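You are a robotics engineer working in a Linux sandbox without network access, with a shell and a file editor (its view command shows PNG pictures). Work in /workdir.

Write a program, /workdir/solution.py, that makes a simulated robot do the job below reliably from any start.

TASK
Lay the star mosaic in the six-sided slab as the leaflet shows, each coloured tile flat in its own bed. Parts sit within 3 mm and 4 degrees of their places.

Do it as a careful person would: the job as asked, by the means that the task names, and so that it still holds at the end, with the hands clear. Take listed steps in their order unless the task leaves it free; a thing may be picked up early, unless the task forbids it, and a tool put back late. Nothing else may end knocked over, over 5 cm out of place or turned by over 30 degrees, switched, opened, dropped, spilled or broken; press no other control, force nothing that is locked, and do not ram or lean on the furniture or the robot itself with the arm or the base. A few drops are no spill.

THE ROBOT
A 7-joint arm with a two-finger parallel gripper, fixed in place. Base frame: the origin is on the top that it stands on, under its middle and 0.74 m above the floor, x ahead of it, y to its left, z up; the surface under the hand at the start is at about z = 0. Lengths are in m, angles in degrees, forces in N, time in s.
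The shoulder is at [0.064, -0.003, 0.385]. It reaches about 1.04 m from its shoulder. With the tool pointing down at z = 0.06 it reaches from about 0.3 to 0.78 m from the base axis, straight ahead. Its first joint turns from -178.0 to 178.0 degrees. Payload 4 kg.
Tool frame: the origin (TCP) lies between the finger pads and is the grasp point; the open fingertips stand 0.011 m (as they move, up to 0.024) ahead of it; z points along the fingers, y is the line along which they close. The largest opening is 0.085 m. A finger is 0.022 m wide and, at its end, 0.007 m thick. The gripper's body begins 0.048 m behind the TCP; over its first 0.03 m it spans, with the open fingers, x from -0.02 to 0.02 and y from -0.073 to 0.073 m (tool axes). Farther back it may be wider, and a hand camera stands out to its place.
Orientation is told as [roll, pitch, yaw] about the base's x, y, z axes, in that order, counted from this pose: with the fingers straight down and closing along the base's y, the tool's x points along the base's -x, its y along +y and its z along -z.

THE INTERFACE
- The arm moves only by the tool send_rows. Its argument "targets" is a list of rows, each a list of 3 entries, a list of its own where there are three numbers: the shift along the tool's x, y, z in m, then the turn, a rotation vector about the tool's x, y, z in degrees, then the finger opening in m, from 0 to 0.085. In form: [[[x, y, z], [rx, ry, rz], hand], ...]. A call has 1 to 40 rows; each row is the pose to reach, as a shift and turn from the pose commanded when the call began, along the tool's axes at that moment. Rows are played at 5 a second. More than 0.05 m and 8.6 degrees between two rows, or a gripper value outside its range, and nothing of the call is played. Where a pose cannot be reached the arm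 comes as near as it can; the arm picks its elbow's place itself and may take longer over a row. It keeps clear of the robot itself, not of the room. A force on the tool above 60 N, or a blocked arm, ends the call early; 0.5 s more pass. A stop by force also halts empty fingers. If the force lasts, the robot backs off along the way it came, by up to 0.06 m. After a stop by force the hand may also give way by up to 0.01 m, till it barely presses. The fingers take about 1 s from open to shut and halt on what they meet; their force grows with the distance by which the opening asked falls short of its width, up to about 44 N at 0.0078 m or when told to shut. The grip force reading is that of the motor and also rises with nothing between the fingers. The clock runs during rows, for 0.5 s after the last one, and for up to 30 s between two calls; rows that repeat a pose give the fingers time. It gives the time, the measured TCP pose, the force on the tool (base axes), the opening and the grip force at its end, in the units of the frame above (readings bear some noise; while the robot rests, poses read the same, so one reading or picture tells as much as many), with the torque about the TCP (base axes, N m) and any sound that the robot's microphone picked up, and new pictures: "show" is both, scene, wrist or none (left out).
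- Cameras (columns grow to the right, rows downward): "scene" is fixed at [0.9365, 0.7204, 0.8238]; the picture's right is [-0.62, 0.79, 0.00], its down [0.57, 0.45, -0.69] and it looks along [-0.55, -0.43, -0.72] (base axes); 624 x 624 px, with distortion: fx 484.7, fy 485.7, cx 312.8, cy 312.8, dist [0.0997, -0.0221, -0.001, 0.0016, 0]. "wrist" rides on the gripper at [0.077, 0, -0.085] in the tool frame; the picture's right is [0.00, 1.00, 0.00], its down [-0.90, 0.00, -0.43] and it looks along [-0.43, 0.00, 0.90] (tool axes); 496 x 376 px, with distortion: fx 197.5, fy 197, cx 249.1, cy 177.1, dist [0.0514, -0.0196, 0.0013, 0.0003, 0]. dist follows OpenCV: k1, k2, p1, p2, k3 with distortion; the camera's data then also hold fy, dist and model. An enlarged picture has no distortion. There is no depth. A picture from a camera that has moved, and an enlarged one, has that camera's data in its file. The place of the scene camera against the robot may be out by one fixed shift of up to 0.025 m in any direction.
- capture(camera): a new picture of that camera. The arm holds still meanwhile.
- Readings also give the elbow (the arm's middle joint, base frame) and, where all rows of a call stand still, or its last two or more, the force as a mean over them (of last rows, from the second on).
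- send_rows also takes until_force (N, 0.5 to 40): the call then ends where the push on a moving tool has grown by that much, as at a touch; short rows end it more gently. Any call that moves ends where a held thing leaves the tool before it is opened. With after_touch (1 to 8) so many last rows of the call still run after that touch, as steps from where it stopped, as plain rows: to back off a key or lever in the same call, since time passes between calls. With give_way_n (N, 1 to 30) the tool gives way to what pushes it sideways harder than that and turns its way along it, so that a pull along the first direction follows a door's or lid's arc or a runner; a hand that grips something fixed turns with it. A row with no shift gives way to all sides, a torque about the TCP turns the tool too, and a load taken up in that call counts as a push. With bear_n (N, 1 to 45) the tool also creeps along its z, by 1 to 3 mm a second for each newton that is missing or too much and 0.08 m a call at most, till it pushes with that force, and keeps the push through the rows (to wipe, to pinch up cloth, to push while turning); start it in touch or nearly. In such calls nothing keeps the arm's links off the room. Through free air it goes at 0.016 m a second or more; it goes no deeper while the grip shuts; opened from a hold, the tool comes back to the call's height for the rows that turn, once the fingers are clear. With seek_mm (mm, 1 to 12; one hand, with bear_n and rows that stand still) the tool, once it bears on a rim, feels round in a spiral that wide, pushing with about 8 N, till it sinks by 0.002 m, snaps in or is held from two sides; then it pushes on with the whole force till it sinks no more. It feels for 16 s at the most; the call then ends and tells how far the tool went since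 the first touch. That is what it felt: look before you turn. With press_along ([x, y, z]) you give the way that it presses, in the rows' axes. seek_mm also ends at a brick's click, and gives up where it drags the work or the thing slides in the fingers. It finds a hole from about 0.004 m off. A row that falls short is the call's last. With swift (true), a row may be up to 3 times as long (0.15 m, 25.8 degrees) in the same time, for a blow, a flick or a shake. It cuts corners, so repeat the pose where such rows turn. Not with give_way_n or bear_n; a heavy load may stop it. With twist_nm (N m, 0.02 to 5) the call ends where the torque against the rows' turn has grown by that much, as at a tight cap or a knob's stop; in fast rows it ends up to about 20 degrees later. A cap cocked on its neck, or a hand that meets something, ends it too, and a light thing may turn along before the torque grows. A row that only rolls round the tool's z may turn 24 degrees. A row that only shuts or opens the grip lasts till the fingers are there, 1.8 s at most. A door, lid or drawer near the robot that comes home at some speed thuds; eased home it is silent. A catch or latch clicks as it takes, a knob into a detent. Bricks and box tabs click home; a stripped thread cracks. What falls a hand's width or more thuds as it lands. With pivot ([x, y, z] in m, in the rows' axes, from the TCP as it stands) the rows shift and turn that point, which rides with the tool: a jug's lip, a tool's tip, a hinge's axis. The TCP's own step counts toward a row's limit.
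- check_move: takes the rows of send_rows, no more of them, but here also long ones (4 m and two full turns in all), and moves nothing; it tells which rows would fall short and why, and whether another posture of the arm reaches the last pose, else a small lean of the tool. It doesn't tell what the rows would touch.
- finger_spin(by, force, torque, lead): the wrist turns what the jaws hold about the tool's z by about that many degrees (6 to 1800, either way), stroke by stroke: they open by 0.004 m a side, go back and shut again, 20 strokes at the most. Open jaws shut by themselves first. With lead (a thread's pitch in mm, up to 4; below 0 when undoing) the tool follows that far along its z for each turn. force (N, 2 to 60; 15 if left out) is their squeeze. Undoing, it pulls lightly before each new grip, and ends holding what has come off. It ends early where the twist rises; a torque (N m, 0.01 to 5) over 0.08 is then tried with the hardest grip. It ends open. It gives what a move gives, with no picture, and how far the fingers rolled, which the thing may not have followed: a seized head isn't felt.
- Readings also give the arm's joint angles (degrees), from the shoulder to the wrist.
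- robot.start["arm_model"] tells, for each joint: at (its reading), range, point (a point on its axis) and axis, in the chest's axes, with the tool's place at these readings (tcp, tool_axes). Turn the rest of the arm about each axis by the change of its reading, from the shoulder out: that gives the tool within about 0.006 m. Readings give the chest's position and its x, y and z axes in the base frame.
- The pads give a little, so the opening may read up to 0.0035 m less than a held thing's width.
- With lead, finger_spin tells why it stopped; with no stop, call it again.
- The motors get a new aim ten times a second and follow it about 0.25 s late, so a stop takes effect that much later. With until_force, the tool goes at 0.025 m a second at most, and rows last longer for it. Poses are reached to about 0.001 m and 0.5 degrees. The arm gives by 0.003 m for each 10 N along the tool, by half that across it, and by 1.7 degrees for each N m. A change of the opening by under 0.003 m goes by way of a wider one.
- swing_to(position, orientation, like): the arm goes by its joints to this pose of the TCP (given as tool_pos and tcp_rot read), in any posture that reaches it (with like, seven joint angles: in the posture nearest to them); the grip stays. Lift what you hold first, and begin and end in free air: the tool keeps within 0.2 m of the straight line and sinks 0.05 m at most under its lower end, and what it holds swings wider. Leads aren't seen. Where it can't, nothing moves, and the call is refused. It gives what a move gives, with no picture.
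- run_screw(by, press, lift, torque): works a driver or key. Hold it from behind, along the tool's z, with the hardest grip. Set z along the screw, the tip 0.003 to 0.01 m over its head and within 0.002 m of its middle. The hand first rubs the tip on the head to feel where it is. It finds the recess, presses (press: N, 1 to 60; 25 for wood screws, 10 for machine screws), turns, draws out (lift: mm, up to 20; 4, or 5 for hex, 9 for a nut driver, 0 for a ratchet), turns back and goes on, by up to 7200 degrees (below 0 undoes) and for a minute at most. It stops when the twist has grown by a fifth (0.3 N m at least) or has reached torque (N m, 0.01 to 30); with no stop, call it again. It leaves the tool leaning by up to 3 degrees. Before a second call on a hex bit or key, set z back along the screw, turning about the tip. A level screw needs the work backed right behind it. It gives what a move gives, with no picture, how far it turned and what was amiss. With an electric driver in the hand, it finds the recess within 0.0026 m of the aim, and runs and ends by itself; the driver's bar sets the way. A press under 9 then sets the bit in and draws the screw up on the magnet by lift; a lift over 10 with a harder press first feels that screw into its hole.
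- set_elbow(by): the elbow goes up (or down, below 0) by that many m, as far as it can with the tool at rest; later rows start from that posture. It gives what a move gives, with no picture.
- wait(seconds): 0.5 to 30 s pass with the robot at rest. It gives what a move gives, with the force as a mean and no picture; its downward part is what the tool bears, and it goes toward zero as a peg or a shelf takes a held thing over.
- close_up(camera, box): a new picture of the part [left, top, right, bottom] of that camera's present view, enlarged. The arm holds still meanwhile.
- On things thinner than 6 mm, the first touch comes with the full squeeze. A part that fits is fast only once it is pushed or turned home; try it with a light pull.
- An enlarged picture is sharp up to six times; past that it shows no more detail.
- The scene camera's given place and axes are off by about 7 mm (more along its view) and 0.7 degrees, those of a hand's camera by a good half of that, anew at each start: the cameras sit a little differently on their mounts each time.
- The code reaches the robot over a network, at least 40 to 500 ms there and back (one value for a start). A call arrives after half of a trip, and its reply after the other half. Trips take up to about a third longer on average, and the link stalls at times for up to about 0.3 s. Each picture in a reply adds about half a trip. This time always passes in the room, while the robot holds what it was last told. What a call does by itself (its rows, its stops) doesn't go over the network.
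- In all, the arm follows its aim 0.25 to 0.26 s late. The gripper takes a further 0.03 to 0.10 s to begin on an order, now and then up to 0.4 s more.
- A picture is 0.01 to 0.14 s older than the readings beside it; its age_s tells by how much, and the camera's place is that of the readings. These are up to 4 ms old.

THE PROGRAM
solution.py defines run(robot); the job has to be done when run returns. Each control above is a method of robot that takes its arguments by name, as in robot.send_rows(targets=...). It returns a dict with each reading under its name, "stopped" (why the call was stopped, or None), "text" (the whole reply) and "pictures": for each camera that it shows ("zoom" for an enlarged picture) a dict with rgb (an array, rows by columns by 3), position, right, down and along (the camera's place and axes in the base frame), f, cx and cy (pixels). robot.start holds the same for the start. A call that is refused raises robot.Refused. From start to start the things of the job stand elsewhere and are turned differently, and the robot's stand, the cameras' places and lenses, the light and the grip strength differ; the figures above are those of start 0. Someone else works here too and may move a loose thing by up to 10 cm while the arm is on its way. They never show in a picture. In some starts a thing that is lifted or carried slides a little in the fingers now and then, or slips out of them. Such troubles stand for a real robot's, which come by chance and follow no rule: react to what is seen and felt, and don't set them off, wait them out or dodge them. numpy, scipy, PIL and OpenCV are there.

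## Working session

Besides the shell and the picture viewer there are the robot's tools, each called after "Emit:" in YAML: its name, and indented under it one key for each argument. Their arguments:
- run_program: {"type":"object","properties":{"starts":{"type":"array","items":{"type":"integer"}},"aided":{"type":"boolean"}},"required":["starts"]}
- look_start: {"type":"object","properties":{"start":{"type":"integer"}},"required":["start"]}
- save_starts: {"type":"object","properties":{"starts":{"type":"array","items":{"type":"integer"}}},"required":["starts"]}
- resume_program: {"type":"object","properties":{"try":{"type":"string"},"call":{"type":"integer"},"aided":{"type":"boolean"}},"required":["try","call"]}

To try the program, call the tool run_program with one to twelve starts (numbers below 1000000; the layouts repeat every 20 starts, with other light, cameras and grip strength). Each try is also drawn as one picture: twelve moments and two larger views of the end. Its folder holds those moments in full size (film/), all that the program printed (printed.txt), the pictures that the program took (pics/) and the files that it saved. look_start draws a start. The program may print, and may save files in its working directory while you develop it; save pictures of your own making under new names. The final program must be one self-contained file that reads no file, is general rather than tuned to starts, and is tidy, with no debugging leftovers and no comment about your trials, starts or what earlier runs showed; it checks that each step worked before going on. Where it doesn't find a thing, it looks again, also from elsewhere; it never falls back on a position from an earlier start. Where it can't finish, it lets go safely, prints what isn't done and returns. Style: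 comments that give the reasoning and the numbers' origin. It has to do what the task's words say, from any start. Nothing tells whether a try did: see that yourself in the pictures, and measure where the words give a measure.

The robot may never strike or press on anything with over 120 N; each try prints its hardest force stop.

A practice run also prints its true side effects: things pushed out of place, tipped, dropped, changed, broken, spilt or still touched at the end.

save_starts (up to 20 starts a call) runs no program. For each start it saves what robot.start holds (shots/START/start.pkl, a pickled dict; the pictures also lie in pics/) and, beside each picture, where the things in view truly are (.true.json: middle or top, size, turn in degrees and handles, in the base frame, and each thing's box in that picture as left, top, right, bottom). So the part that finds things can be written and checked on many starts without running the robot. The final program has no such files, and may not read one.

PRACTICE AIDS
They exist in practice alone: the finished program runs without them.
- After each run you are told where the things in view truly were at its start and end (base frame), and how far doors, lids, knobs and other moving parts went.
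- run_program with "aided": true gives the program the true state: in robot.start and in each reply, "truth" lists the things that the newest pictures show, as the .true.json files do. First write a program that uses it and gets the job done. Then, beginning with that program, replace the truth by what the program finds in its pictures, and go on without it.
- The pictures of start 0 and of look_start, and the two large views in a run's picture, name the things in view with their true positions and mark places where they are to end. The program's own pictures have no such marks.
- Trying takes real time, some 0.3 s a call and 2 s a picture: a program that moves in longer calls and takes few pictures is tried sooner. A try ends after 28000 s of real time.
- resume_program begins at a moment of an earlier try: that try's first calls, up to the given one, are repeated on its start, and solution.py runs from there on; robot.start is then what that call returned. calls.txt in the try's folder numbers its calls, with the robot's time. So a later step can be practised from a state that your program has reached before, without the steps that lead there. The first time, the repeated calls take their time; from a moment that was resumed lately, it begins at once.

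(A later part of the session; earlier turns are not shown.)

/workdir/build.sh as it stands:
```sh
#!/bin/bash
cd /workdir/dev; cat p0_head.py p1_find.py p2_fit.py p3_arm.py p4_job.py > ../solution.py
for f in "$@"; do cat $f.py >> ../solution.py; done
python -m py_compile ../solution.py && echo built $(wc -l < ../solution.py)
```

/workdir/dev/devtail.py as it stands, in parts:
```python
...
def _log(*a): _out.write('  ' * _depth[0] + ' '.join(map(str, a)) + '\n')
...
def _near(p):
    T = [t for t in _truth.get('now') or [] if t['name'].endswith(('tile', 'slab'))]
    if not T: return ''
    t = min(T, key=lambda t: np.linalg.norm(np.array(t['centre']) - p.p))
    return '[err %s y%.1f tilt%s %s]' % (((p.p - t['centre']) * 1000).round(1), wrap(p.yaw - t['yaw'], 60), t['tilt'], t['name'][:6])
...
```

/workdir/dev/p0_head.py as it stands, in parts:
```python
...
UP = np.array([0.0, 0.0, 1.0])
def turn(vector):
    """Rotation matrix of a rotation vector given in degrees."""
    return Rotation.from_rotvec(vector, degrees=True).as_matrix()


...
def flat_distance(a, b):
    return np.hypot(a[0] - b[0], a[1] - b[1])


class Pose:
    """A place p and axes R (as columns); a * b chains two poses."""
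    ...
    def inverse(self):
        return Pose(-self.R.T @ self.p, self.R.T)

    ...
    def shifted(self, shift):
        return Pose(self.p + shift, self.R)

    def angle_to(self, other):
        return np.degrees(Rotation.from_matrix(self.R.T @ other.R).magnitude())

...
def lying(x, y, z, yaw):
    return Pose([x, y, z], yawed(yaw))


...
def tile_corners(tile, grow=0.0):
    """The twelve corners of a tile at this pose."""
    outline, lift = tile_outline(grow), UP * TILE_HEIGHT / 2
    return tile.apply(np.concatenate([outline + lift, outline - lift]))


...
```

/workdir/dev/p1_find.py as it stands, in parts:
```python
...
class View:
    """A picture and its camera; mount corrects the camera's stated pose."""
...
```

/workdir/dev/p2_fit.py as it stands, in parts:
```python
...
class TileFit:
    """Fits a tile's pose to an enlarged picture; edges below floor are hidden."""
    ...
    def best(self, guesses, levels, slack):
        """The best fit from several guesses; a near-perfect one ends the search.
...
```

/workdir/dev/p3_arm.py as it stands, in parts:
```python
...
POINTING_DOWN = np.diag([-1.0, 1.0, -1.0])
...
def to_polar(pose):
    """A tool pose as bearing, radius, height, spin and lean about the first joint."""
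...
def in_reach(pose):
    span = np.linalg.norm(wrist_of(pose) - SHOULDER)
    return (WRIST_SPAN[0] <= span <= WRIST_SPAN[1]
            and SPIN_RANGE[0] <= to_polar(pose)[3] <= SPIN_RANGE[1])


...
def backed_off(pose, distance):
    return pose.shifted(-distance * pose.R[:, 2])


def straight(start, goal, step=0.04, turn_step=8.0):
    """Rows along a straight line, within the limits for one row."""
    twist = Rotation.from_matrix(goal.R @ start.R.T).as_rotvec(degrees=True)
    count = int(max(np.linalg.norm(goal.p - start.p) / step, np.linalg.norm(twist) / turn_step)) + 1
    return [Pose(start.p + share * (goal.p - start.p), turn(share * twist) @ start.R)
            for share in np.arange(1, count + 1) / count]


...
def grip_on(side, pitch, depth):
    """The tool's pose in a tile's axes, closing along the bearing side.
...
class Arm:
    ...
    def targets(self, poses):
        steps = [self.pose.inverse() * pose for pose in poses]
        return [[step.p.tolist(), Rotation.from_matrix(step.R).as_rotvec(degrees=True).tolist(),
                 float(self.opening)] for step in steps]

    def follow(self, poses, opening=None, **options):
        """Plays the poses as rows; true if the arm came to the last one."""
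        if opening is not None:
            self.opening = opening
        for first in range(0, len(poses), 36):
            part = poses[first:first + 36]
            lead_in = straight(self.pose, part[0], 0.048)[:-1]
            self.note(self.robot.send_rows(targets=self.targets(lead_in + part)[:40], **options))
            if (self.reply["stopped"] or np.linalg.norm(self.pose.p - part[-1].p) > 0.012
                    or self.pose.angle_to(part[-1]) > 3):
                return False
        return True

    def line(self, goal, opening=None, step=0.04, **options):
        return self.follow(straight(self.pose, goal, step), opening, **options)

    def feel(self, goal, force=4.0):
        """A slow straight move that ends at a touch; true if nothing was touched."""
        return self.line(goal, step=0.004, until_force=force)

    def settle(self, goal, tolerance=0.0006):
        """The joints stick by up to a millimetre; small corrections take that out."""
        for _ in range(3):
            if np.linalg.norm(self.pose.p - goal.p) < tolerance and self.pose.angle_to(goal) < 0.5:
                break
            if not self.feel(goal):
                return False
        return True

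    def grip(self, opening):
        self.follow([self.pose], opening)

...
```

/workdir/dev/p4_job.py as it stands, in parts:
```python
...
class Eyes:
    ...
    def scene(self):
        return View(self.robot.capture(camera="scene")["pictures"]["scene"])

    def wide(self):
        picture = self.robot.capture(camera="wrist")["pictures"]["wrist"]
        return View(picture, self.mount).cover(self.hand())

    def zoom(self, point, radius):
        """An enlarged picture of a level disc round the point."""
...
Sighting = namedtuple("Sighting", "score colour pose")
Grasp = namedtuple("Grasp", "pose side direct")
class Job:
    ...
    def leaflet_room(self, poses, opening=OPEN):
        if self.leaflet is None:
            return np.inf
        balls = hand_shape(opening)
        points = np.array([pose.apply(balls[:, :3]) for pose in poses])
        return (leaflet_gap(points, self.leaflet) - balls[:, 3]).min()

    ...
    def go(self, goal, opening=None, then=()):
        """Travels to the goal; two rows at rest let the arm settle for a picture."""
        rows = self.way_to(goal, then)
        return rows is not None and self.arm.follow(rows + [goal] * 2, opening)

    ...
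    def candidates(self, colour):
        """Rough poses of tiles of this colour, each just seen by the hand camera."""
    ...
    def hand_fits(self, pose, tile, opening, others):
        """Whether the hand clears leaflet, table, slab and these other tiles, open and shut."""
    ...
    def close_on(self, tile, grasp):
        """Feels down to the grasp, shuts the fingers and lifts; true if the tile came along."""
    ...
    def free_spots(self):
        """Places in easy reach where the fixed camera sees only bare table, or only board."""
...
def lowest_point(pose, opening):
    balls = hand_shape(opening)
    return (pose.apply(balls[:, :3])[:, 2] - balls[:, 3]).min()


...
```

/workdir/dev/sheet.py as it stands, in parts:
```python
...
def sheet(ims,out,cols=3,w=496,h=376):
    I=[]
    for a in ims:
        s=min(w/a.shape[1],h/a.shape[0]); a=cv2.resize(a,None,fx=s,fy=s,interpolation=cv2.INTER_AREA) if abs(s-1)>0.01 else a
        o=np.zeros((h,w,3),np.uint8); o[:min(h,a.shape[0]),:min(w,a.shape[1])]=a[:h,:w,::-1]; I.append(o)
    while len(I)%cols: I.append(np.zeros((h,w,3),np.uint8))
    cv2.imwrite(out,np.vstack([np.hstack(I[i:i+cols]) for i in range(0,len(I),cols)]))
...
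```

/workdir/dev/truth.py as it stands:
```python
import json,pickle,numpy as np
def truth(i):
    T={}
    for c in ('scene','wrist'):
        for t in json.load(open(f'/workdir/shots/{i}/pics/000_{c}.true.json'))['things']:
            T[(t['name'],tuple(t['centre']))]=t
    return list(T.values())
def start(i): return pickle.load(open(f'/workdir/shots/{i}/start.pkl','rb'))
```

```bash
cd /workdir; wc runs/007_start1/out.txt; head -90 runs/007_start1/out.txt | cut -c1-170; grep -n "^fill\|^= \|STOPPED\|NOTE\|CHECK" runs/007_start1/out.txt | cut -c1-150 | head -70
```

```text
  914 10474 59541 runs/007_start1/out.txt
survey @0
    CHECK would fall short: row 27, 28, 29, 30 (row 27: joint 6, 7 at its end (1 is at the shoulder); short by 0.008 m and 150.0 degrees; another post
  go -> False [-50.0, 0.36, 0.33, -150.0, 0.0, 0.0] j[14, 30, -26, 81, 13, 73, 139] e0.75
  find_leaflet -> (0.682,<206.0 582.0 0.0 y88.0 t0.0>) 
  find_slab -> (0.864,<317.0 200.0 0.0 y33.0 t0.0>) 
  calibrate [0.317 0.2   0.   ] @0
    go -> True [37.89, 0.33, 0.19, -90.0, 0.0, 0.0] j[27, 24, -13, 126, 10, 31, 80] e0.77
    find_slab -> (1.561,<316.0 202.0 0.0 y30.0 t0.0>) 
    fit_slab -> (0.950,<318.4 201.2 -3.6 y31.3 t0.6>) #2 [err [  2.4   2.2 -12.6] y-0.7 tilt0 six-si]
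    go -> True [37.91, 0.33, 0.19, -270.0, 0.0, 0.0] j[67, 27, 38, 127, -30, 35, -59] e0.76
    find_slab -> (1.426,<314.4 194.2 0.0 y33.0 t0.0>) 
    fit_slab -> (0.978,<314.8 197.3 -3.4 y31.3 t0.7>) #3 [err [ -1.2  -1.7 -12.4] y-0.7 tilt0 six-si]
    go -> True [37.75, 0.32, 0.08, -270.0, 0.0, 0.0] j[49, 41, 15, 131, -49, 13, -41] e0.70
    find_slab -> (1.158,<316.8 196.3 0.0 y33.0 t0.0>) 
    fit_slab -> (0.981,<315.5 198.6 -3.6 y31.3 t0.7>) #4 [err [ -0.5  -0.4 -12.6] y-0.7 tilt0 six-si]
    go -> True [37.85, 0.32, 0.08, -180.0, 0.0, 0.0] j[39, 40, 2, 130, -7, 9, 7] e0.71
    find_slab -> (1.214,<320.5 200.6 0.0 y30.0 t0.0>) 
    fit_slab -> (1.000,<317.9 198.4 -3.5 y31.3 t0.7>) #5 [err [  1.9  -0.6 -12.5] y-0.7 tilt0 six-si]
    go -> True [37.56, 0.33, 0.08, -90.0, 0.0, 0.0] j[30, 41, -9, 129, 31, 12, 60] e0.70
    find_slab -> (1.159,<313.9 203.4 0.0 y30.0 t0.0>) 
    fit_slab -> (0.957,<317.9 200.6 -3.3 y31.4 t0.6>) #6 [err [  1.9   1.6 -12.3] y-0.6 tilt0 six-si]
    calibrate -> (0.967,<0.5 0.9 -3.1 y0.1 t0.7>,<316.7 199.4 0.0 y31.0 t0.0>) [-0.21 -0.64  0.07] [err [ 0.7  0.4 -9. ] y-1.0 tilt0 six-si]
  = -> True 
  note_tiles -> ((1.495,teal,<184.7 -58.6 9.0 y100.0 t0.0>),(1.471,blue,<310.7 -235.6 9.0 y90.0 t0.0>),(1.466,white,<565.7 -79.6 9.0 y70.0 t0.0>),(1.451,white,<397.7 514.
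= -> True 
fill yellow 30 @24
  go -> True [-12.56, 0.37, 0.14, -77.9, 0.0, 0.0] j[-27, 36, -18, 120, 23, 28, 81] e0.73
  note_tiles -> ((1.472,white,<561.7 -76.6 9.0 y60.0 t0.0>),(1.468,red,<309.7 -32.6 9.0 y60.0 t0.0>),(1.277,yellow,<425.7 -2.6 9.0 y50.0 t0.0>),(1.064,yellow,<469.7 -212.
  take yellow <425.7 -2.6 9.0 y50.0 t0.0> 30 @30
    go -> True [-0.4, 0.37, 0.06, -99.6, 0.0, 0.0] j[-5, 46, -7, 122, 21, 13, 60] e0.68
    best -> (0.962,<428.4 -1.9 15.0 y43.9 t0.0>) #8 [err [0.4 0.1 0. ] y-0.1 tilt0 yellow]
    go -> True [-0.29, 0.37, 0.07, -105.84, -0.0, -0.0] j[-5, 46, -6, 122, 19, 14, 56] e0.68
    close_on <428.4 -1.9 15.0 y43.9 t0.0> (<428.4 -1.9 36.6 y73.9 t0.0>,120,True) @34
      feel -> True err [-0.1  0.8  0.7] F[0.4, 0.9, -0.5]
      feel -> True err [ 0.6  0.3 -0.8] F[0.9, -0.7, -0.6]
      feel -> True err [-1.  -0.2 -0.1] F[-0.2, 0.2, -0.4]
      feel -> True err [-0.5  0.9  0.2] F[0.6, 0.2, -0.1]
      grip 0.000 -> None 0.0386
    = -> True 
  = -> (<428.4 -1.9 36.6 y73.9 t0.0>,120,True) 
  lay yellow 30 @42
    go -> True [45.36, 0.33, 0.06, -74.37, -0.0, -0.0] j[38, 45, -9, 128, 43, 9, 63] e0.68
      best -> (0.962,<295.7 234.8 42.1 y121.2 t0.0>) #9 [err [0.7 0.8 0.1] y-0.8 tilt0 yellow]
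    measure_held -> True <-1.1 1.1 21.8 y30.0 t0.2>
    fit_slab -> (1.000,<316.5 199.0 0.0 y90.9 t0.0>) #10 [err [ 0.5  0.  -9. ] y-1.1 tilt0 six-si]
    feel -> True err [-0.1  1.  -1.7] F[-0.5, -0.1, 0.1]
    feel -> True err [-0.1 -0.4  0.6] F[-0.8, 0.0, -1.2]
    feel -> True err [-1.   0.3  0.2] F[0.0, 0.6, -1.0]
    feel -> True err [0.9 0.2 0.1] F[-0.6, -0.9, -0.8]
    feel -> True err [-0.6  0.3  0.1] F[0.3, 0.4, -0.5]
    feel -> True err [-0.2  0.2  0.4] F[-0.6, -1.4, 1.2]
    grip 0.047 -> None 0.0473
  = -> True 
  seated yellow 30 @56
    go -> True [33.24, 0.36, 0.09, -62.93, 0.0, 0.0] j[18, 43, -20, 123, 40, 21, 79] e0.70
    seatfit 1.00 <0.6 -0.8 0.0 y-0.6 t0.0> #11 [err [ 1.6  2.1 -0.2] y-0.7 tilt0 yellow]
    seatfit 0.97 <0.6 -0.7 1.0 y-0.6 t1.3> #11 [err [1.6 2.  0.8] y-0.7 tilt0 yellow]
  = -> True 
= -> True 
fill yellow 150 @57
  go -> True [58.99, 0.63, 0.14, -56.82, 0.0, 0.0] j[44, 64, -36, 61, 36, 66, 103] e0.58
  note_tiles -> ((1.487,teal,<429.7 374.4 9.0 y90.0 t0.0>),(1.484,white,<399.7 504.4 9.0 y80.0 t0.0>),(1.467,red,<279.7 444.4 9.0 y80.0 t0.0>),(1.359,yellow,<307.7 530.4 
  take yellow <307.7 530.4 9.0 y150.0 t0.0> 150 @61
    go -> True [64.97, 0.59, 0.06, -64.97, 0.0, 0.0] j[49, 65, -32, 75, 39, 50, 89] e0.56
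    best -> (0.942,<310.3 532.1 15.0 y157.2 t0.0>) #13 [err [1.3 1.1 0. ] y-0.8 tilt0 yellow]
    go -> True [64.81, 0.59, 0.07, -57.57, -0.0, -0.0] j[48, 65, -34, 74, 40, 53, 96] e0.56
    close_on <310.3 532.1 15.0 y157.2 t0.0> (<310.3 532.1 36.6 y-172.8 t0.0>,120,True) @66
      feel -> True err [ 0.7  2.4 -0.6] F[0.2, -0.4, 0.2]
      feel -> True err [-0.9 -1.  -0.4] F[0.5, 0.2, 0.7]
      feel -> True err [0.3 0.2 0.3] F[0.1, 0.5, 0.6]
      grip 0.000 -> None 0.0385
    = -> True 
  = -> (<310.3 532.1 36.6 y-172.8 t0.0>,120,True) 
  lay yellow 150 @72
    go -> True [34.39, 0.29, 0.07, -123.47, 0.0, 0.0] j[35, 44, 1, 138, 23, -2, 34] e0.69
      best -> (0.846,<295.6 160.5 43.2 y60.7 t0.0>) #14 [err [0.6 0.5 0.2] y-0.3 tilt0 yellow]
    measure_held -> True <1.4 0.6 22.0 y30.7 t0.4>
    fit_slab -> (0.990,<317.2 199.4 0.0 y91.0 t0.0>) #15 [err [ 1.2  0.4 -9. ] y-1.0 tilt0 six-si]
    feel -> True err [ 1.9 -0.2 -0.3] F[1.2, -0.1, -0.7]
    feel -> True err [-0.6  0.7  0.8] F[0.7, -0.3, -0.1]
    feel -> True err [-0.4 -0.8  0.2] F[0.2, -0.5, -0.7]
    feel -> True err [ 0.4 -0.3  0. ] F[0.3, 0.0, -0.3]
      STOPPED stopped in row 2: the force on the tool changed by as much as was asked; the commanded pose now lies on the row's line, as far along as the tool got [-0.2, 
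    feel -> False err [ 0.3 -0.2 -0.6] F[-0.2, -0.6, 1.1]
    grip 0.046 -> None 0.047
  = -> True 
  seated yellow 150 @86
    go -> True [19.67, 0.25, 0.09, -108.27, 0.0, 0.0] j[20, 38, 2, 144, 31, -2, 41] e0.72
    seatfit 1.00 <-0.3 1.3 0.0 y-0.1 t0.0> #16 [err [ 1.4  0.2 -0.2] y-0.2 tilt0 yellow]
    seatfit 1.00 <-0.2 1.2 0.6 y-0.2 t1.3> #16 [err [1.3 0.1 0.4] y-0.2 tilt0 yellow]
2:    CHECK would fall short: row 27, 28, 29, 30 (row 27: joint 6, 7 at its end (1 is at the shoulder); short by 0.008 m and 150.0 degrees; another po
25:= -> True 
26:fill yellow 30 @24
59:= -> True 
60:fill yellow 150 @57
83:      STOPPED stopped in row 2: the force on the tool changed by as much as was asked; the commanded pose now lies on the row's line, as far along 
92:= -> True 
93:fill yellow 270 @88
109:      STOPPED stopped in row 12: the held thing left the tool; the commanded pose is now the measured one [-2.4, -0.4, -1.9]
135:      STOPPED stopped in row 2: the force on the tool changed by as much as was asked; the commanded pose now lies on the row's line, as far along
144:= -> True 
145:fill red 90 @136
176:= -> True 
177:fill red 210 @166
212:= -> True 
213:fill red 330 @202
258:= -> True 
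259:fill blue 0 @245
306:= -> True 
307:fill blue 180 @290
325:      STOPPED stopped in row 9: the force on the tool changed by as much as was asked; the commanded pose now lies on the row's line, as far along
361:= -> True 
362:fill teal 60 @349
397:= -> True 
398:fill teal 240 @388
414:      STOPPED stopped in row 8: the held thing left the tool; the commanded pose is now the measured one [0.1, -0.4, -0.4]
489:= -> False 
490:fill white 120 @481
523:= -> True 
524:fill white 300 @511
557:= -> True 
564:= -> True 
569:= -> True 
577:= -> True 
582:= -> True 
587:= -> True 
592:= -> True 
600:= -> False 
612:= -> None 
620:= -> False 
625:= -> True 
630:= -> True 
635:= -> True 
640:= -> True 
641:fill blue 0 @594
649:= -> True 
650:fill teal 240 @599
717:= -> False 
724:= -> True 
729:= -> True 
737:= -> True 
742:= -> True 
747:= -> True 
752:= -> True 
757:= -> True 
762:= -> True 
767:= -> True 
772:= -> True 
777:= -> True 
778:fill teal 240 @690
853:= -> False 
860:= -> True 
865:= -> True 
873:= -> True 
878:= -> True 
883:= -> True 
888:= -> True 
893:= -> True 
898:= -> True 
903:= -> True 
```

View /workdir/runs/007_start1/film.png

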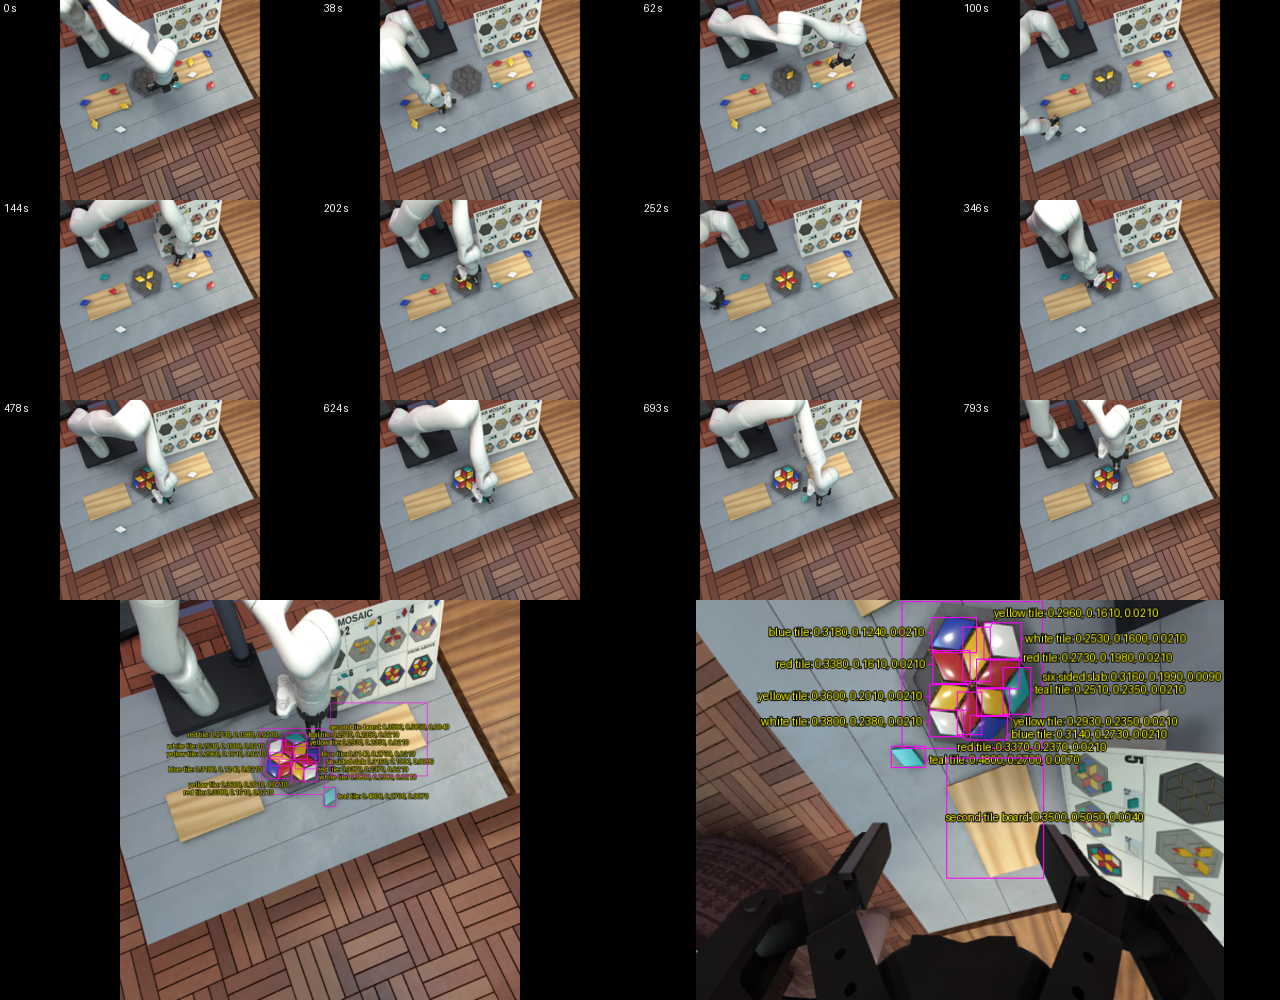

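```bash
cd /workdir; f=runs/007_start1/out.txt; sed -n '93,122p;398,440p' $f | grep -v "feel -> True" | cut -c1-175; echo; sed -n '592,622p' $f | grep -v "feel -> True"| cut -c1-150; grep CHECK $f | cut -c1-150 | head
```

```text
fill yellow 270 @88
  go -> True [-36.88, 0.44, 0.14, -98.76, 0.0, 0.0] j[-49, 41, -18, 106, 19, 36, 64] e0.70
  note_tiles -> ((1.499,blue,<311.7 -230.6 9.0 y90.0 t0.0>),(1.146,yellow,<471.7 -216.6 9.0 y0.0 t0.0>),(1.055,red,<309.7 -46.6 9.0 y30.0 t0.0>)) #17 n=3
  take yellow <471.7 -216.6 9.0 y0.0 t0.0> 270 @92
    go -> True [-27.75, 0.47, 0.06, -122.25, 0.0, 0.0] j[-33, 51, -9, 103, 16, 27, 43] e0.65
    best -> (0.942,<471.1 -215.4 12.2 y-0.4 t5.8>) #18 [err [0.1 0.6 1.2] y-0.4 tilt7 yellow]
    go -> True [-27.39, 0.47, 0.06, -123.03, -2.33, 5.29] j[-32, 53, -9, 96, 15, 38, 43] e0.64
    close_on <471.1 -215.4 12.2 y-0.4 t5.8> (<473.3 -215.5 33.6 y29.7 t5.8>,120,True) @96
      grip 0.000 -> None 0.0385
    = -> True 
  = -> (<473.3 -215.5 33.6 y29.7 t5.8>,120,True) 
  lay yellow 270 @104
      STOPPED stopped in row 12: the held thing left the tool; the commanded pose is now the measured one [-2.4, -0.4, -1.9]
    go -> False [33.67, 0.36, 0.06, -182.67, -0.0, -0.0] j[26, 42, -2, 121, 7, 18, -4] e0.70
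  = -> False 
  go -> True [27.07, 0.29, 0.14, -176.43, 0.0, 0.0] j[23, 29, -4, 134, 7, 17, -3] e0.75
  note_tiles -> ((1.120,yellow,<444.2 127.7 9.0 y170.0 t0.0>),(1.008,red,<318.2 -36.3 9.0 y90.0 t0.0>)) #19 n=2
  take yellow <444.2 127.7 9.0 y170.0 t0.0> 270 @110
    go -> True [18.38, 0.4, 0.06, -178.38, 0.0, 0.0] j[17, 48, -2, 114, 5, 18, -3] e0.67
    best -> (1.000,<447.6 129.6 7.0 y178.6 t0.0>) #20 [err [-0.4  0.6  0. ] y-0.4 tilt0 yellow]
    go -> True [18.48, 0.41, 0.06, -169.92, -0.0, 0.0] j[15, 48, -4, 114, 8, 18, 3] e0.67
    close_on <447.6 129.6 7.0 y178.6 t0.0> (<447.6 129.6 28.6 y28.6 t0.0>,120,True) @115
fill teal 240 @388
  go -> True [37.3, 0.51, 0.14, -97.77, 0.0, 0.0] j[20, 49, -29, 91, 29, 48, 59] e0.66
  note_tiles -> ((1.441,teal,<428.5 379.8 9.0 y90.0 t0.0>)) #66 n=1
  take teal <428.5 379.8 9.0 y90.0 t0.0> 240 @390
    go -> True [45.87, 0.53, 0.06, -105.87, 0.0, 0.0] j[32, 58, -24, 89, 33, 40, 49] e0.61
    best -> (0.962,<428.3 380.7 15.0 y86.9 t0.0>) #67 [err [ 1.3  0.7 -0. ] y-0.1 tilt0 teal t]
    go -> True [45.95, 0.53, 0.07, -109.0, 0.0, -0.0] j[32, 57, -24, 88, 31, 41, 47] e0.61
    close_on <428.3 380.7 15.0 y86.9 t0.0> (<428.3 380.7 39.6 y116.9 t0.0>,120,True) @395
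      grip 0.000 -> None 0.0384
    = -> True 
  = -> (<428.3 380.7 39.6 y116.9 t0.0>,120,True) 
  lay teal 240 @403
      STOPPED stopped in row 8: the held thing left the tool; the commanded pose is now the measured one [0.1, -0.4, -0.4]
    go -> False [26.65, 0.36, 0.07, -115.96, -0.0, -0.0] j[18, 45, -11, 123, 31, 14, 35] e0.69
  = -> False 
  go -> True [14.35, 0.34, 0.14, -103.44, 0.0, 0.0] j[-2, 34, -22, 126, 29, 25, 48] e0.74
  note_tiles -> () #68 n=0
  go -> True [38.19, 0.37, 0.24, -281.96, 0.0, 0.0] j[52, 22, 18, 115, -9, 44, -92] e0.77
  note_tiles -> ((1.496,teal,<478.7 268.0 9.0 y130.0 t0.0>)) #69 n=1
  take teal <478.7 268.0 9.0 y130.0 t0.0> 240 @414
    go -> True [32.62, 0.5, 0.06, -292.62, 0.0, 0.0] j[42, 53, 15, 97, -22, 33, -94] e0.64
    best -> (0.942,<480.7 272.6 3.5 y130.4 t5.8>) #70 [err [ 0.7  2.6 -3.5] y-0.6 tilt180 teal t]
  = -> None 
  go -> True [40.24, 0.53, 0.14, -300.14, 0.0, 0.0] j[52, 48, 20, 88, -20, 48, -105] e0.66
  note_tiles -> ((1.205,teal,<480.7 272.0 9.0 y130.0 t0.0>)) #71 n=1
  take teal <480.7 272.0 9.0 y130.0 t0.0> 240 @420
    go -> True [32.89, 0.5, 0.06, -292.89, 0.0, 0.0] j[42, 53, 16, 96, -23, 34, -94] e0.63
    best -> (0.769,<478.9 275.4 5.2 y130.8 t16.4>) #72 [err [-1.1  5.4 -1.8] y-0.2 tilt180 teal t]
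    go -> True [34.42, 0.51, 0.06, -294.69, -10.24, 12.87] j[49, 62, 19, 76, -9, 57, -113] e0.58
    best -> (0.942,<479.8 272.1 3.8 y131.0 t5.3>) #73 [err [-0.2  2.1 -3.2] y0.0 tilt180 teal t]
  = -> None 
  go -> True [40.27, 0.54, 0.14, -302.18, 0.0, 0.0] j[49, 48, 15, 86, -15, 47, -111] e0.66
  note_tiles -> ((1.144,teal,<478.7 272.0 9.0 y130.0 t0.0>)) #74 n=1
  take teal <478.7 272.0 9.0 y130.0 t0.0> 240 @428
    go -> True [33.01, 0.5, 0.06, -293.01, 0.0, 0.0] j[40, 53, 11, 96, -16, 33, -100] e0.64
    best -> (0.731,<478.9 275.2 4.6 y130.7 t16.0>) #75 [err [-1.1  5.2 -2.4] y-0.3 tilt180 teal t]
    go -> True [34.4, 0.51, 0.06, -294.71, -10.17, 12.35] j[48, 62, 17, 77, -7, 56, -114] e0.58
    best -> (0.962,<479.5 272.2 3.3 y131.1 t4.7>) #76 [err [-0.5  2.2 -3.7] y0.1 tilt180 teal t]
  = -> None 

= -> True 
seated blue 0 @559
  go -> True [52.03, 0.44, 0.09, -334.78, 0.0, 0.0] j[70, 47, 26, 108, -36, 33, -122] e0.67
  seatfit 0.71 <0.6 0.3 0.0 y-0.6 t0.0> #113 [err [-0.1  1.4 -0.2] y-0.6 tilt0 blue t]
  seatfit 0.92 <0.5 0.0 2.0 y-1.0 t2.0> #113 [err [-0.   1.6  1.8] y-0.9 tilt0 blue t]
  fit_slab -> (0.900,<315.1 199.9 0.0 y90.9 t0.0>) #114 [err [-0.9  0.9 -9. ] y-1.1 tilt0 six-si]
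  seatfit 0.71 <0.0 0.5 0.0 y-0.5 t0.0> #114 [err [-0.1  1.4 -0.2] y-0.6 tilt0 blue t]
  seatfit 0.95 <-0.1 0.3 2.0 y-0.8 t2.0> #114 [err [-0.   1.6  1.8] y-0.9 tilt0 blue t]
= -> False 
square_up 0 @561
  go -> True [47.27, 0.37, 0.07, -256.39, -0.0, 0.0] j[50, 44, 4, 121, -12, 16, -65] e0.69
  grip 0.039 -> None 0.0392
  grip 0.050 -> None 0.0502
  go -> True [47.27, 0.37, 0.07, -196.39, -0.0, 0.0] j[43, 44, -6, 121, 17, 15, -33] e0.68
  grip 0.039 -> None 0.0393
  grip 0.050 -> None 0.0501
= -> None 
seated blue 0 @580
  go -> True [51.65, 0.3, 0.09, -200.83, 0.0, 0.0] j[49, 38, -3, 134, 16, 8, -36] e0.72
  seatfit 0.89 <-1.3 2.0 0.0 y-0.6 t0.0> #115 [err [ 1.2 -0.1 -0.2] y-0.7 tilt0 blue t]
  seatfit 0.95 <-1.3 2.5 2.2 y-0.8 t7.6> #115 [err [ 1.2 -0.6  2. ] y-0.9 tilt0 blue t]
  fit_slab -> (0.569,<316.0 198.7 0.0 y91.3 t0.0>) #116 [err [-0.  -0.3 -9. ] y-0.7 tilt0 six-si]
  seatfit 0.89 <-0.9 0.8 0.0 y-1.0 t0.0> #116 [err [ 1.2 -0.1 -0.2] y-0.7 tilt0 blue t]
  seatfit 0.95 <-0.9 1.3 2.2 y-1.2 t7.6> #116 [err [ 1.2 -0.6  2. ] y-0.9 tilt0 blue t]
= -> False 
seated blue 180 @582
  go -> True [40.81, 0.26, 0.09, -255.15, 0.0, 0.0] j[41, 38, 0, 142, -13, 0, -62] e0.72
    CHECK would fall short: row 27, 28, 29, 30 (row 27: joint 6, 7 at its end (1 is at the shoulder); short by 0.008 m and 150.0 degrees; another post
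```

```bash
cd /workdir; cat >> dev/load.py <<'E'
def loadlog(run):
    f=open(glob.glob(f'/workdir/runs/{run}*/log.pkl')[0],'rb'); D={}
    while True:
        try: l=pickle.load(f)
        except EOFError: return D
        D[l['n']]=l
def V(l,mount=True):
    p=dict(l['pic']); p['rgb']=cv2.imdecode(p['rgb'],1); return View(p,Pose(*l['mount']) if mount else None)
def pics(run,ns,cols=3,w=496,h=376):
    D=loadlog(run); sheet([V(D[n]).rgb.astype(np.uint8) for n in ns],'/workdir/view/a.png',cols,w,h)
E
python -c "
exec(open('dev/load.py').read())
pics('007',[67,70,73,20,113,115],3,650,492)"
```

```text
(no output)
```

View /workdir/view/a.png

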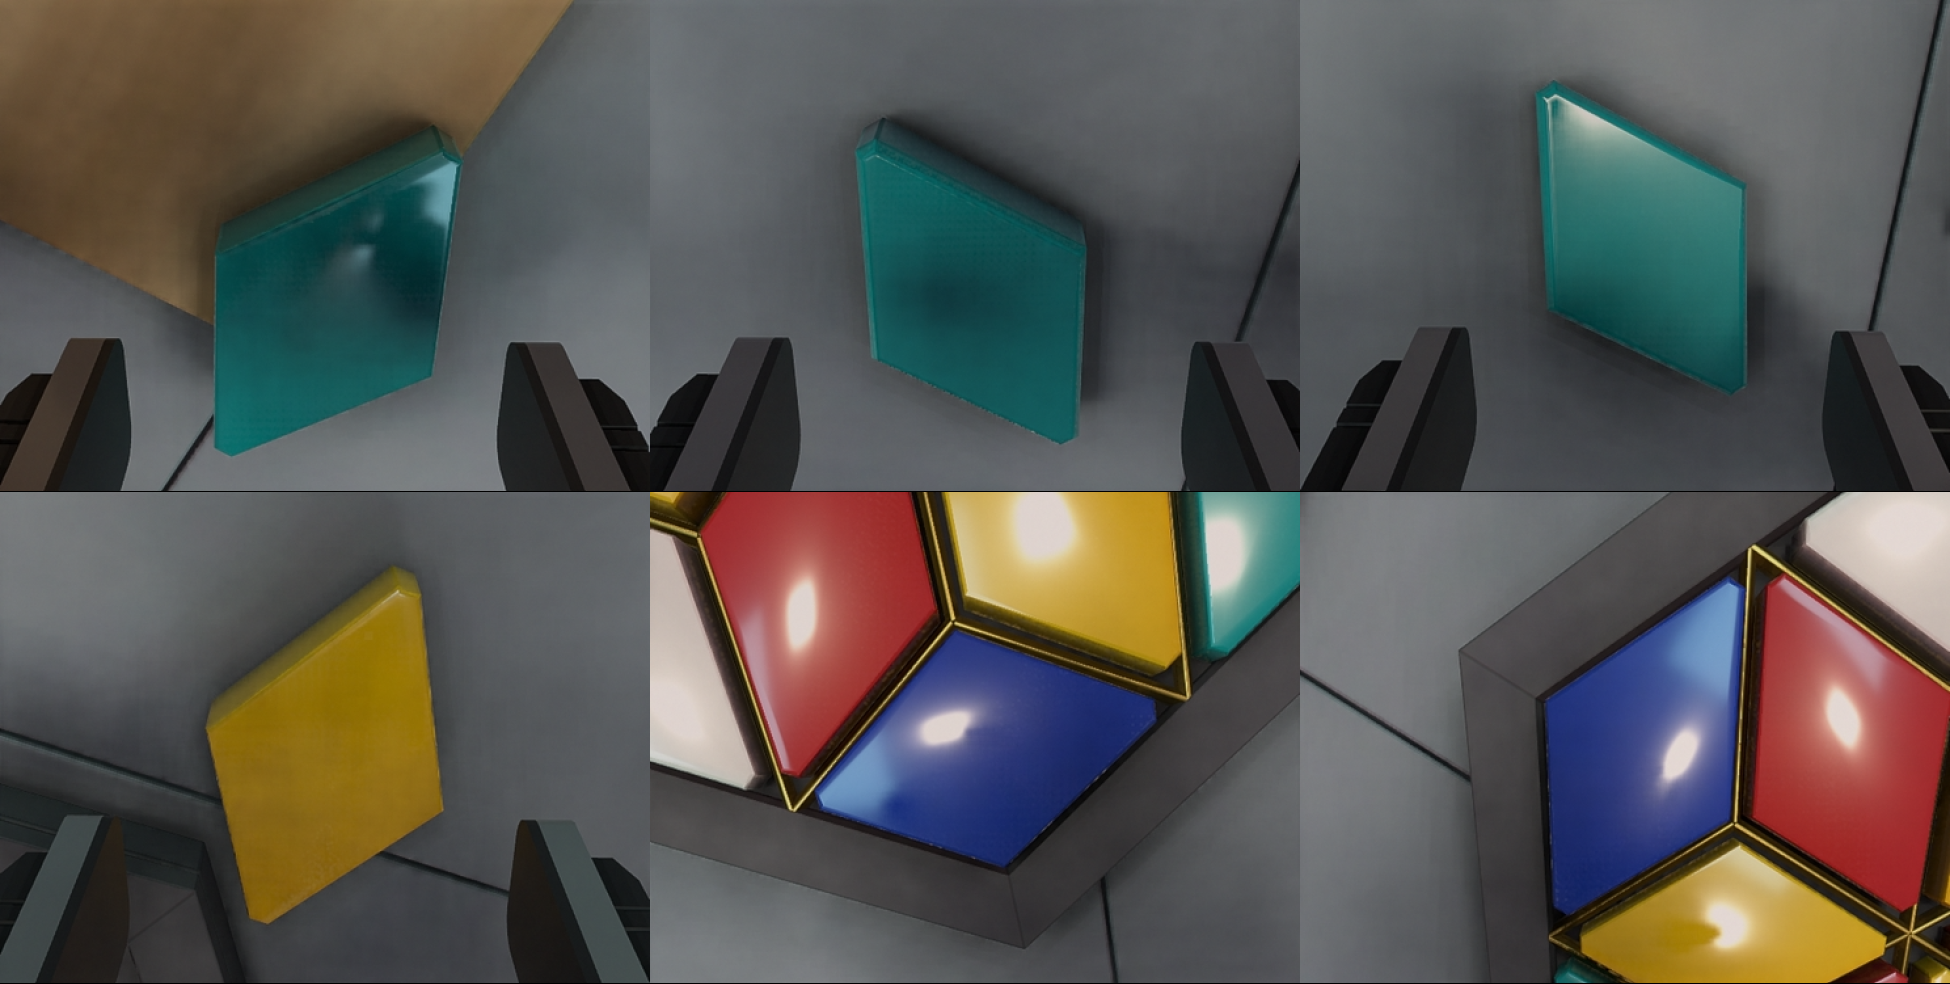

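```bash
cd /workdir; python - <<'E'
s=open('dev/p3_arm.py').read()
s=s.replace('''        steps = [self.pose.inverse() * pose for pose in poses]
        return [[step.p.tolist(), Rotation.from_matrix(step.R).as_rotvec(degrees=True).tolist(),
                 float(self.opening)] for step in steps]
''','''        """Poses as rows; a turn that goes on past half a circle keeps its sense."""
        rows, last = [], np.zeros(3)
        for pose in poses:
            step = self.pose.inverse() * pose
            short = Rotation.from_matrix(step.R).as_rotvec(degrees=True)
            long = short * (1 - 360 / max(np.linalg.norm(short), 1e-6))
            last = long if np.linalg.norm(long - last) < np.linalg.norm(short - last) - 1 else short
            rows.append([step.p.tolist(), last.tolist(), float(self.opening)])
        return rows
''')
s=s.replace('''        for first in range(0, len(poses), 36):
            part = poses[first:first + 36]
''','''        for first in range(0, len(poses), 21):       # 21 rows turn by under half a circle
            part = poses[first:first + 21]
''')
s=s.replace('''    def settle(self, goal, tolerance=0.0006):
        """The joints stick by up to a millimetre; small corrections take that out."""
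        for _ in range(3):
            if np.linalg.norm(self.pose.p - goal.p) < tolerance and self.pose.angle_to(goal) < 0.5:
                break''','''    def settle(self, goal):
        """The joints stick, by up to 2 mm at the tool; small corrections take that out."""
        for _ in range(3):
            if flat_distance(self.pose.p, goal.p) < 0.0011 and abs(self.pose.p[2] - goal.p[2]) < 0.0007:
                break''')
open('dev/p3_arm.py','w').write(s)
E
cat > dev/x_flip.py <<'E'


def _work(self):
    for colour in ('teal', 'white', 'yellow', 'red', 'blue'):
        gen = self.candidates(colour)
        for k in range(2):
            tile = next(gen, None)
            if tile is None: break
            _log('#### %s %d' % (colour, k)); self.eyes.zoom(tile.p, 0.05); _log('TOP', _npic[0], _near(tile))
            for pitch in (0, -40):
                opts = [tile * lying(0, 0, 0, f) * grip_on(s, pitch, 0.011) for s in (60, 120) for f in (0, 180)]
                opts = [g for g in opts if in_reach(g) and self.hand_fits(g, tile, 0.056, [])]
                opts.sort(key=lambda g: abs(to_polar(g)[3] + 180))
                g = next((g for g in opts if self.go(backed_off(g, 0.03), 0.056, straight(backed_off(g, 0.03), g))), None)
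                if g is None: _log('no grasp', pitch); break
                fit = TileFit(self.eyes.zoom(tile.p, 0.045), colour, self.eyes.grey)
                _log('NEAR' if pitch == 0 else 'SIDE', _npic[0])
                if pitch == 0:
                    q, t = fit.best([tile], (0.007, 0.015), 0.005); tile = t
            if g is None: break
            if not self.close_on(tile, Grasp(g, 60, False)): break
            self.eyes.zoom((self.arm.pose * self.held).p, 0.045); _log('HELD', _npic[0])
            done = False
            for spot in self.free_spots():
                poses = []
                for yaw in range(0, 360, 15):
                    p = lying(*spot, yaw) * Pose([0, 0, 0], POINTING_DOWN @ turn([0, 70, 0])) * Pose(-self.held.p)
                    p = p.shifted((spot[2] - 0.007 - tile_corners(p * self.held)[:, 2].min()) * UP)
                    if in_reach(p) and in_reach(p.shifted(0.03 * UP)) and self.leaflet_room([p]) > 0.04 and self.hand_fits(p, p * self.held, 0.085, [s.pose for s in self.sightings]): poses.append(p)
                poses.sort(key=lambda pose: np.abs(to_polar(pose) - to_polar(self.arm.pose))[3:].sum())
                _log('spot', spot, len(poses), poses and lowest_point(poses[0], 0.085))
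                for p in poses[:4]:
                    over = p.shifted(0.03 * UP)
                    if self.go(over, then=straight(over, p, 0.01)):
                        self.arm.feel(p.shifted(-0.003 * UP), 3.0); self.eyes.scene()
                        self.arm.grip(0.047); self.arm.grip(0.07); self.held = None; self.eyes.wide()
                        self.arm.line(self.arm.pose.shifted(0.05 * UP)); done = True; break
                if done: break
            self.sightings.append(Sighting(2.0, colour, lying(*spot, 0)))
        tile = next(gen, None); _log('END', tile and _near(tile)); self.sightings.append(Sighting(0.1, colour, tile))
Job.work = _work
E
./build.sh devtail x_flip
```

```text
built 1565
```

Emit:
run_program:
  starts: [3]
  aided: true

```text
start 3: the program ran to its end; ended at 194 s after 127 calls; force stops 0; side effects: none; picture: runs/008_start3/film.png
truly, at the start (base frame, m): six-sided slab middle [0.416, 0.209, 0.009], turned 4.0 degrees; yellow tile middle [0.46, -0.18, 0.012], turned 161.0 degrees; red tile middle [0.514, 0.437, 0.007], turned -144.0 degrees; yellow tile middle [0.283, 0.414, 0.015], turned -79.0 degrees; red tile middle [0.204, -0.021, 0.007], turned -8.0 degrees; yellow tile middle [0.136, -0.164, 0.007], turned -161.0 degrees; red tile middle [0.412, 0.637, 0.015], turned -169.0 degrees; blue tile middle [0.439, 0.038, 0.015], turned 24.0 degrees; teal tile middle [0.526, 0.544, 0.007], turned 9.0 degrees; white tile middle [0.539, 0.026, 0.007], turned -100.0 degrees; blue tile middle [0.309, 0.595, 0.015], turned -90.0 degrees; teal tile middle [0.18, 0.097, 0.007], turned 160.0 degrees; white tile middle [0.401, 0.495, 0.015], turned -97.0 degrees; first tile board middle [0.355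, -0.095, 0.004], turned 90.0 degrees
truly, at the end (base frame, m): six-sided slab middle [0.416, 0.209, 0.009], turned 4.0 degrees; yellow tile middle [0.46, -0.18, 0.012], turned 161.0 degrees; red tile middle [0.514, 0.437, 0.007], turned -144.0 degrees; yellow tile middle [0.34, 0.396, 0.015], turned 5.0 degrees; red tile middle [0.204, -0.021, 0.007], turned -8.0 degrees; yellow tile middle [0.136, -0.164, 0.007], turned -161.0 degrees; red tile middle [0.412, 0.637, 0.015], turned -169.0 degrees; blue tile middle [0.348, -0.021, 0.015], turned 168.0 degrees; teal tile middle [0.526, 0.544, 0.007], turned 9.0 degrees; white tile middle [0.539, 0.026, 0.007], turned -100.0 degrees; blue tile middle [0.309, 0.595, 0.015], turned -90.0 degrees; teal tile middle [0.18, 0.097, 0.007], turned 160.0 degrees; white tile middle [0.401, 0.495, 0.015], turned -97.0 degrees; mosaic leaflet middle [0.112, 0.547, 0.133], turned 91.0 degrees; second tile board middle [0.355, 0.495, 0.004], turned 90.0 degrees
Not laid: yellow, yellow, yellow, red, red, red, blue, blue, teal, teal, white, white
sim time 194 real 149 cpu 24 pictures 42
```

```bash
cd /workdir; sed -n '/####/,$p' runs/008_start3/out.txt | grep -v "feel -> True\|note_tiles\|^= \|close_on" | cut -c1-190 | head -90
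```

```text
#### teal 0
TOP 10 [err [ 1.7 -1.3  2. ] y0.0 tilt0 teal t]
no grasp 0
go -> True [43.03, 0.72, 0.14, -83.68, 0.0, 0.0] j[38, 78, -37, 21, 36, 85, 89] e0.47
END [err [1.7 0.7 2. ] y1.0 tilt0 teal t]
go -> True [-6.62, 0.49, 0.14, -74.55, 0.0, 0.0] j[-27, 48, -33, 97, 35, 45, 77] e0.66
#### white 0
TOP 13 [err [ 1.7 -1.3  2. ] y0.0 tilt0 white ]
go -> True [2.94, 0.48, 0.06, -132.94, 0.0, 0.0] j[-7, 53, -15, 99, 24, 31, 27] e0.64
NEAR 14
best -> (0.860,<540.9 27.2 9.2 y78.7 t16.6>) #14 [err [1.9 1.2 2.2] y-1.3 tilt0 white ]
no grasp -40
go -> True [49.98, 0.55, 0.14, -126.93, 0.0, 0.0] j[34, 53, -30, 82, 30, 53, 31] e0.64
END [err [ 2.7 -1.3 -6. ] y-3.0 tilt0 white ]
go -> True [53.5, 0.42, 0.14, -119.01, 0.0, 0.0] j[32, 42, -31, 110, 35, 37, 30] e0.70
#### yellow 0
TOP 17 [err [ 0.7 -2.3 -6. ] y-1.0 tilt0 yellow]
go -> True [61.48, 0.47, 0.06, -171.48, 0.0, 0.0] j[53, 53, -14, 101, 24, 29, -12] e0.64
NEAR 18
best -> (0.962,<284.1 413.0 15.0 y101.0 t0.0>) #18 [err [ 1.1 -1.   0. ] y-0.0 tilt0 yellow]
go -> True [62.02, 0.5, 0.06, -171.04, -6.23, 39.51] j[64, 82, -3, 37, 7, 101, 5] e0.45
SIDE 19
  grip 0.000 -> None 0.0386
HELD 20
spot [0.36268858 0.40971787 0.015     ] 1 0.013293011161379306
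  STOPPED stopped in row 18: the arm was blocked (forearm on something outside); the commanded pose is now the measured one [0.6, -1.4, -1.5]
go -> False [53.92, 0.49, 0.07, -188.92, -10.86, -69.15] j[94, 89, 27, 138, -27, -91, -48] e0.39
spot [0.54268858 0.34971787 0.007     ] 0 []
spot [0.60268858 0.24971787 0.007     ] 0 []
spot [0.60268858 0.16971787 0.007     ] 0 []
spot [0.60268858 0.08971787 0.007     ] 0 []
go -> True [11.57, 0.47, 0.14, -191.34, 0.0, 0.0] j[-6, 45, -26, 99, 28, 42, -35] e0.68
go -> True [5.28, 0.62, 0.24, -25.89, 0.0, 0.0] j[-17, 63, -63, 58, 53, 84, 126] e0.58
go -> True [-83.29, 0.25, 0.13, -43.38, -2.86, 9.58] j[-112, 41, -44, 132, 51, 38, 80] e0.70
#### yellow 1
TOP 25 [err [ 1.7 -2.3  2. ] y1.0 tilt0 yellow]
no grasp 0
go -> True [-30.51, 0.51, 0.14, -37.0, 0.0, 0.0] j[-60, 59, -55, 90, 54, 60, 102] e0.60
END [err [ 0.7 -1.3 -3. ] y-1.0 tilt9 yellow]
go -> True [-25.88, 0.21, 0.13, -40.59, -3.32, 9.43] j[-61, 44, -54, 138, 60, 41, 70] e0.69
#### red 0
TOP 28 [err [ 1.7 -1.3  2. ] y-2.0 tilt0 red ti]
no grasp 0
go -> True [57.15, 0.77, 0.15, -35.58, 0.71, -9.97] j[49, 81, -63, 22, 63, 78, 133] e0.46
END [err [-0.3  0.7 -6. ] y-1.0 tilt0 red ti]
go -> True [-0.78, 0.44, 0.14, -28.8, 0.0, 0.0] j[-37, 58, -62, 105, 61, 58, 99] e0.62
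#### blue 0
TOP 31 [err [ 1.7 -0.3 -6. ] y-4.0 tilt0 blue t]
go -> True [5.66, 0.38, 0.06, -195.66, 0.0, 0.0] j[-3, 48, -12, 120, 34, 16, -48] e0.67
NEAR 32
best -> (0.962,<439.7 37.0 15.0 y23.3 t0.0>) #32 [err [ 0.7 -1.   0. ] y-0.7 tilt0 blue t]
go -> True [4.78, 0.41, 0.06, -191.45, 7.94, 39.2] j[-8, 72, -20, 67, 12, 83, -18] e0.51
SIDE 33
  grip 0.000 -> None 0.0381
HELD 34
spot [0.58268858 0.10971787 0.007     ] 0 []
spot [0.62268858 0.18971787 0.007     ] 0 []
spot [ 0.56268858 -0.17028213  0.007     ] 0 []
spot [ 0.36268858 -0.01028213  0.015     ] 9 0.013458033038299302
  CHECK would fall short: row 20, 21 (row 20: the arm would meet the robot's body; short by 0.007 m and 0.0 degrees; no clear posture reaches the la
  CHECK would fall short: row 22, 23 (row 22: the arm would meet the robot's body; short by 0.007 m and 0.0 degrees; no clear posture reaches the la
  CHECK would fall short: row 26, 27 (row 26: the arm would meet the robot's body; short by 0.007 m and 0.0 degrees; no clear posture reaches the la
  CHECK would fall short: row 22, 23, 24, 25, 26, 27, 28, 29, 30, 31, 32 (row 22: joint 4, 7 at its end (1 is at the shoulder); short by 0.022 m and
go -> False [0.1, 0.28, 0.07, -210.1, -35.11, -60.56] j[-9, 71, -20, 68, 12, 82, -17] e0.52
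go -> True [-4.25, 0.28, 0.07, -145.75, 39.39, -57.86] j[-93, 94, -12, 140, 82, -44, 61] e0.35
  STOPPED stopped in row 9: the force on the tool changed by as much as was asked; the commanded pose now lies on the row's line, as far along as the tool got [0.2, -0.6, 0.1]
feel -> False err [ 2.  -1.9  3.2] F[0.2, -0.6, 0.1]
grip 0.047 -> None 0.0472
grip 0.070 -> None 0.0699
go -> True [-11.71, 0.24, 0.15, -135.45, 0.0, 0.0] j[-21, 26, -11, 143, 22, 12, 22] e0.76
#### blue 1
TOP 39 [err [ 0.7 -1.3 -6. ] y2.0 tilt180 blue t]
go -> True [-4.41, 0.29, 0.06, -155.59, 0.0, 0.0] j[-5, 46, 0, 136, 16, -2, 9] e0.68
NEAR 40
best -> (0.731,<343.2 -22.8 10.2 y165.7 t12.4>) #40 [err [-4.8 -1.8 -4.8] y-2.3 tilt180 blue t]
go -> True [-4.37, 0.3, 0.06, -156.85, -4.7, 30.41] j[-2, 56, -2, 103, 6, 51, 15] e0.62
SIDE 41
    STOPPED stopped in row 8: the force on the tool changed by as much as was asked; the commanded pose now lies on the row's line, as far along as the tool got [-0.6, -0.3, 0.6]
  feel -> False err [0.5 0.7 3.1] F[-0.6, -0.3, 0.6]
go -> True [65.0, 0.58, 0.14, -154.56, 0.0, 0.0] j[54, 53, -19, 76, 19, 54, 12] e0.64
END [err [ 1.7 -1.3 -6. ] y0.0 tilt0 blue t]
go -> True [64.73, 0.4, 0.33, -154.53, 0.0, 0.0] j[44, 20, -27, 100, 10, 63, 16] e0.78
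```

```bash
cd /workdir; python -c "
exec(open('dev/load.py').read())
pics('008',[33,41,19,32,40,14],3,650,492)"
```

```text
(no output)
```

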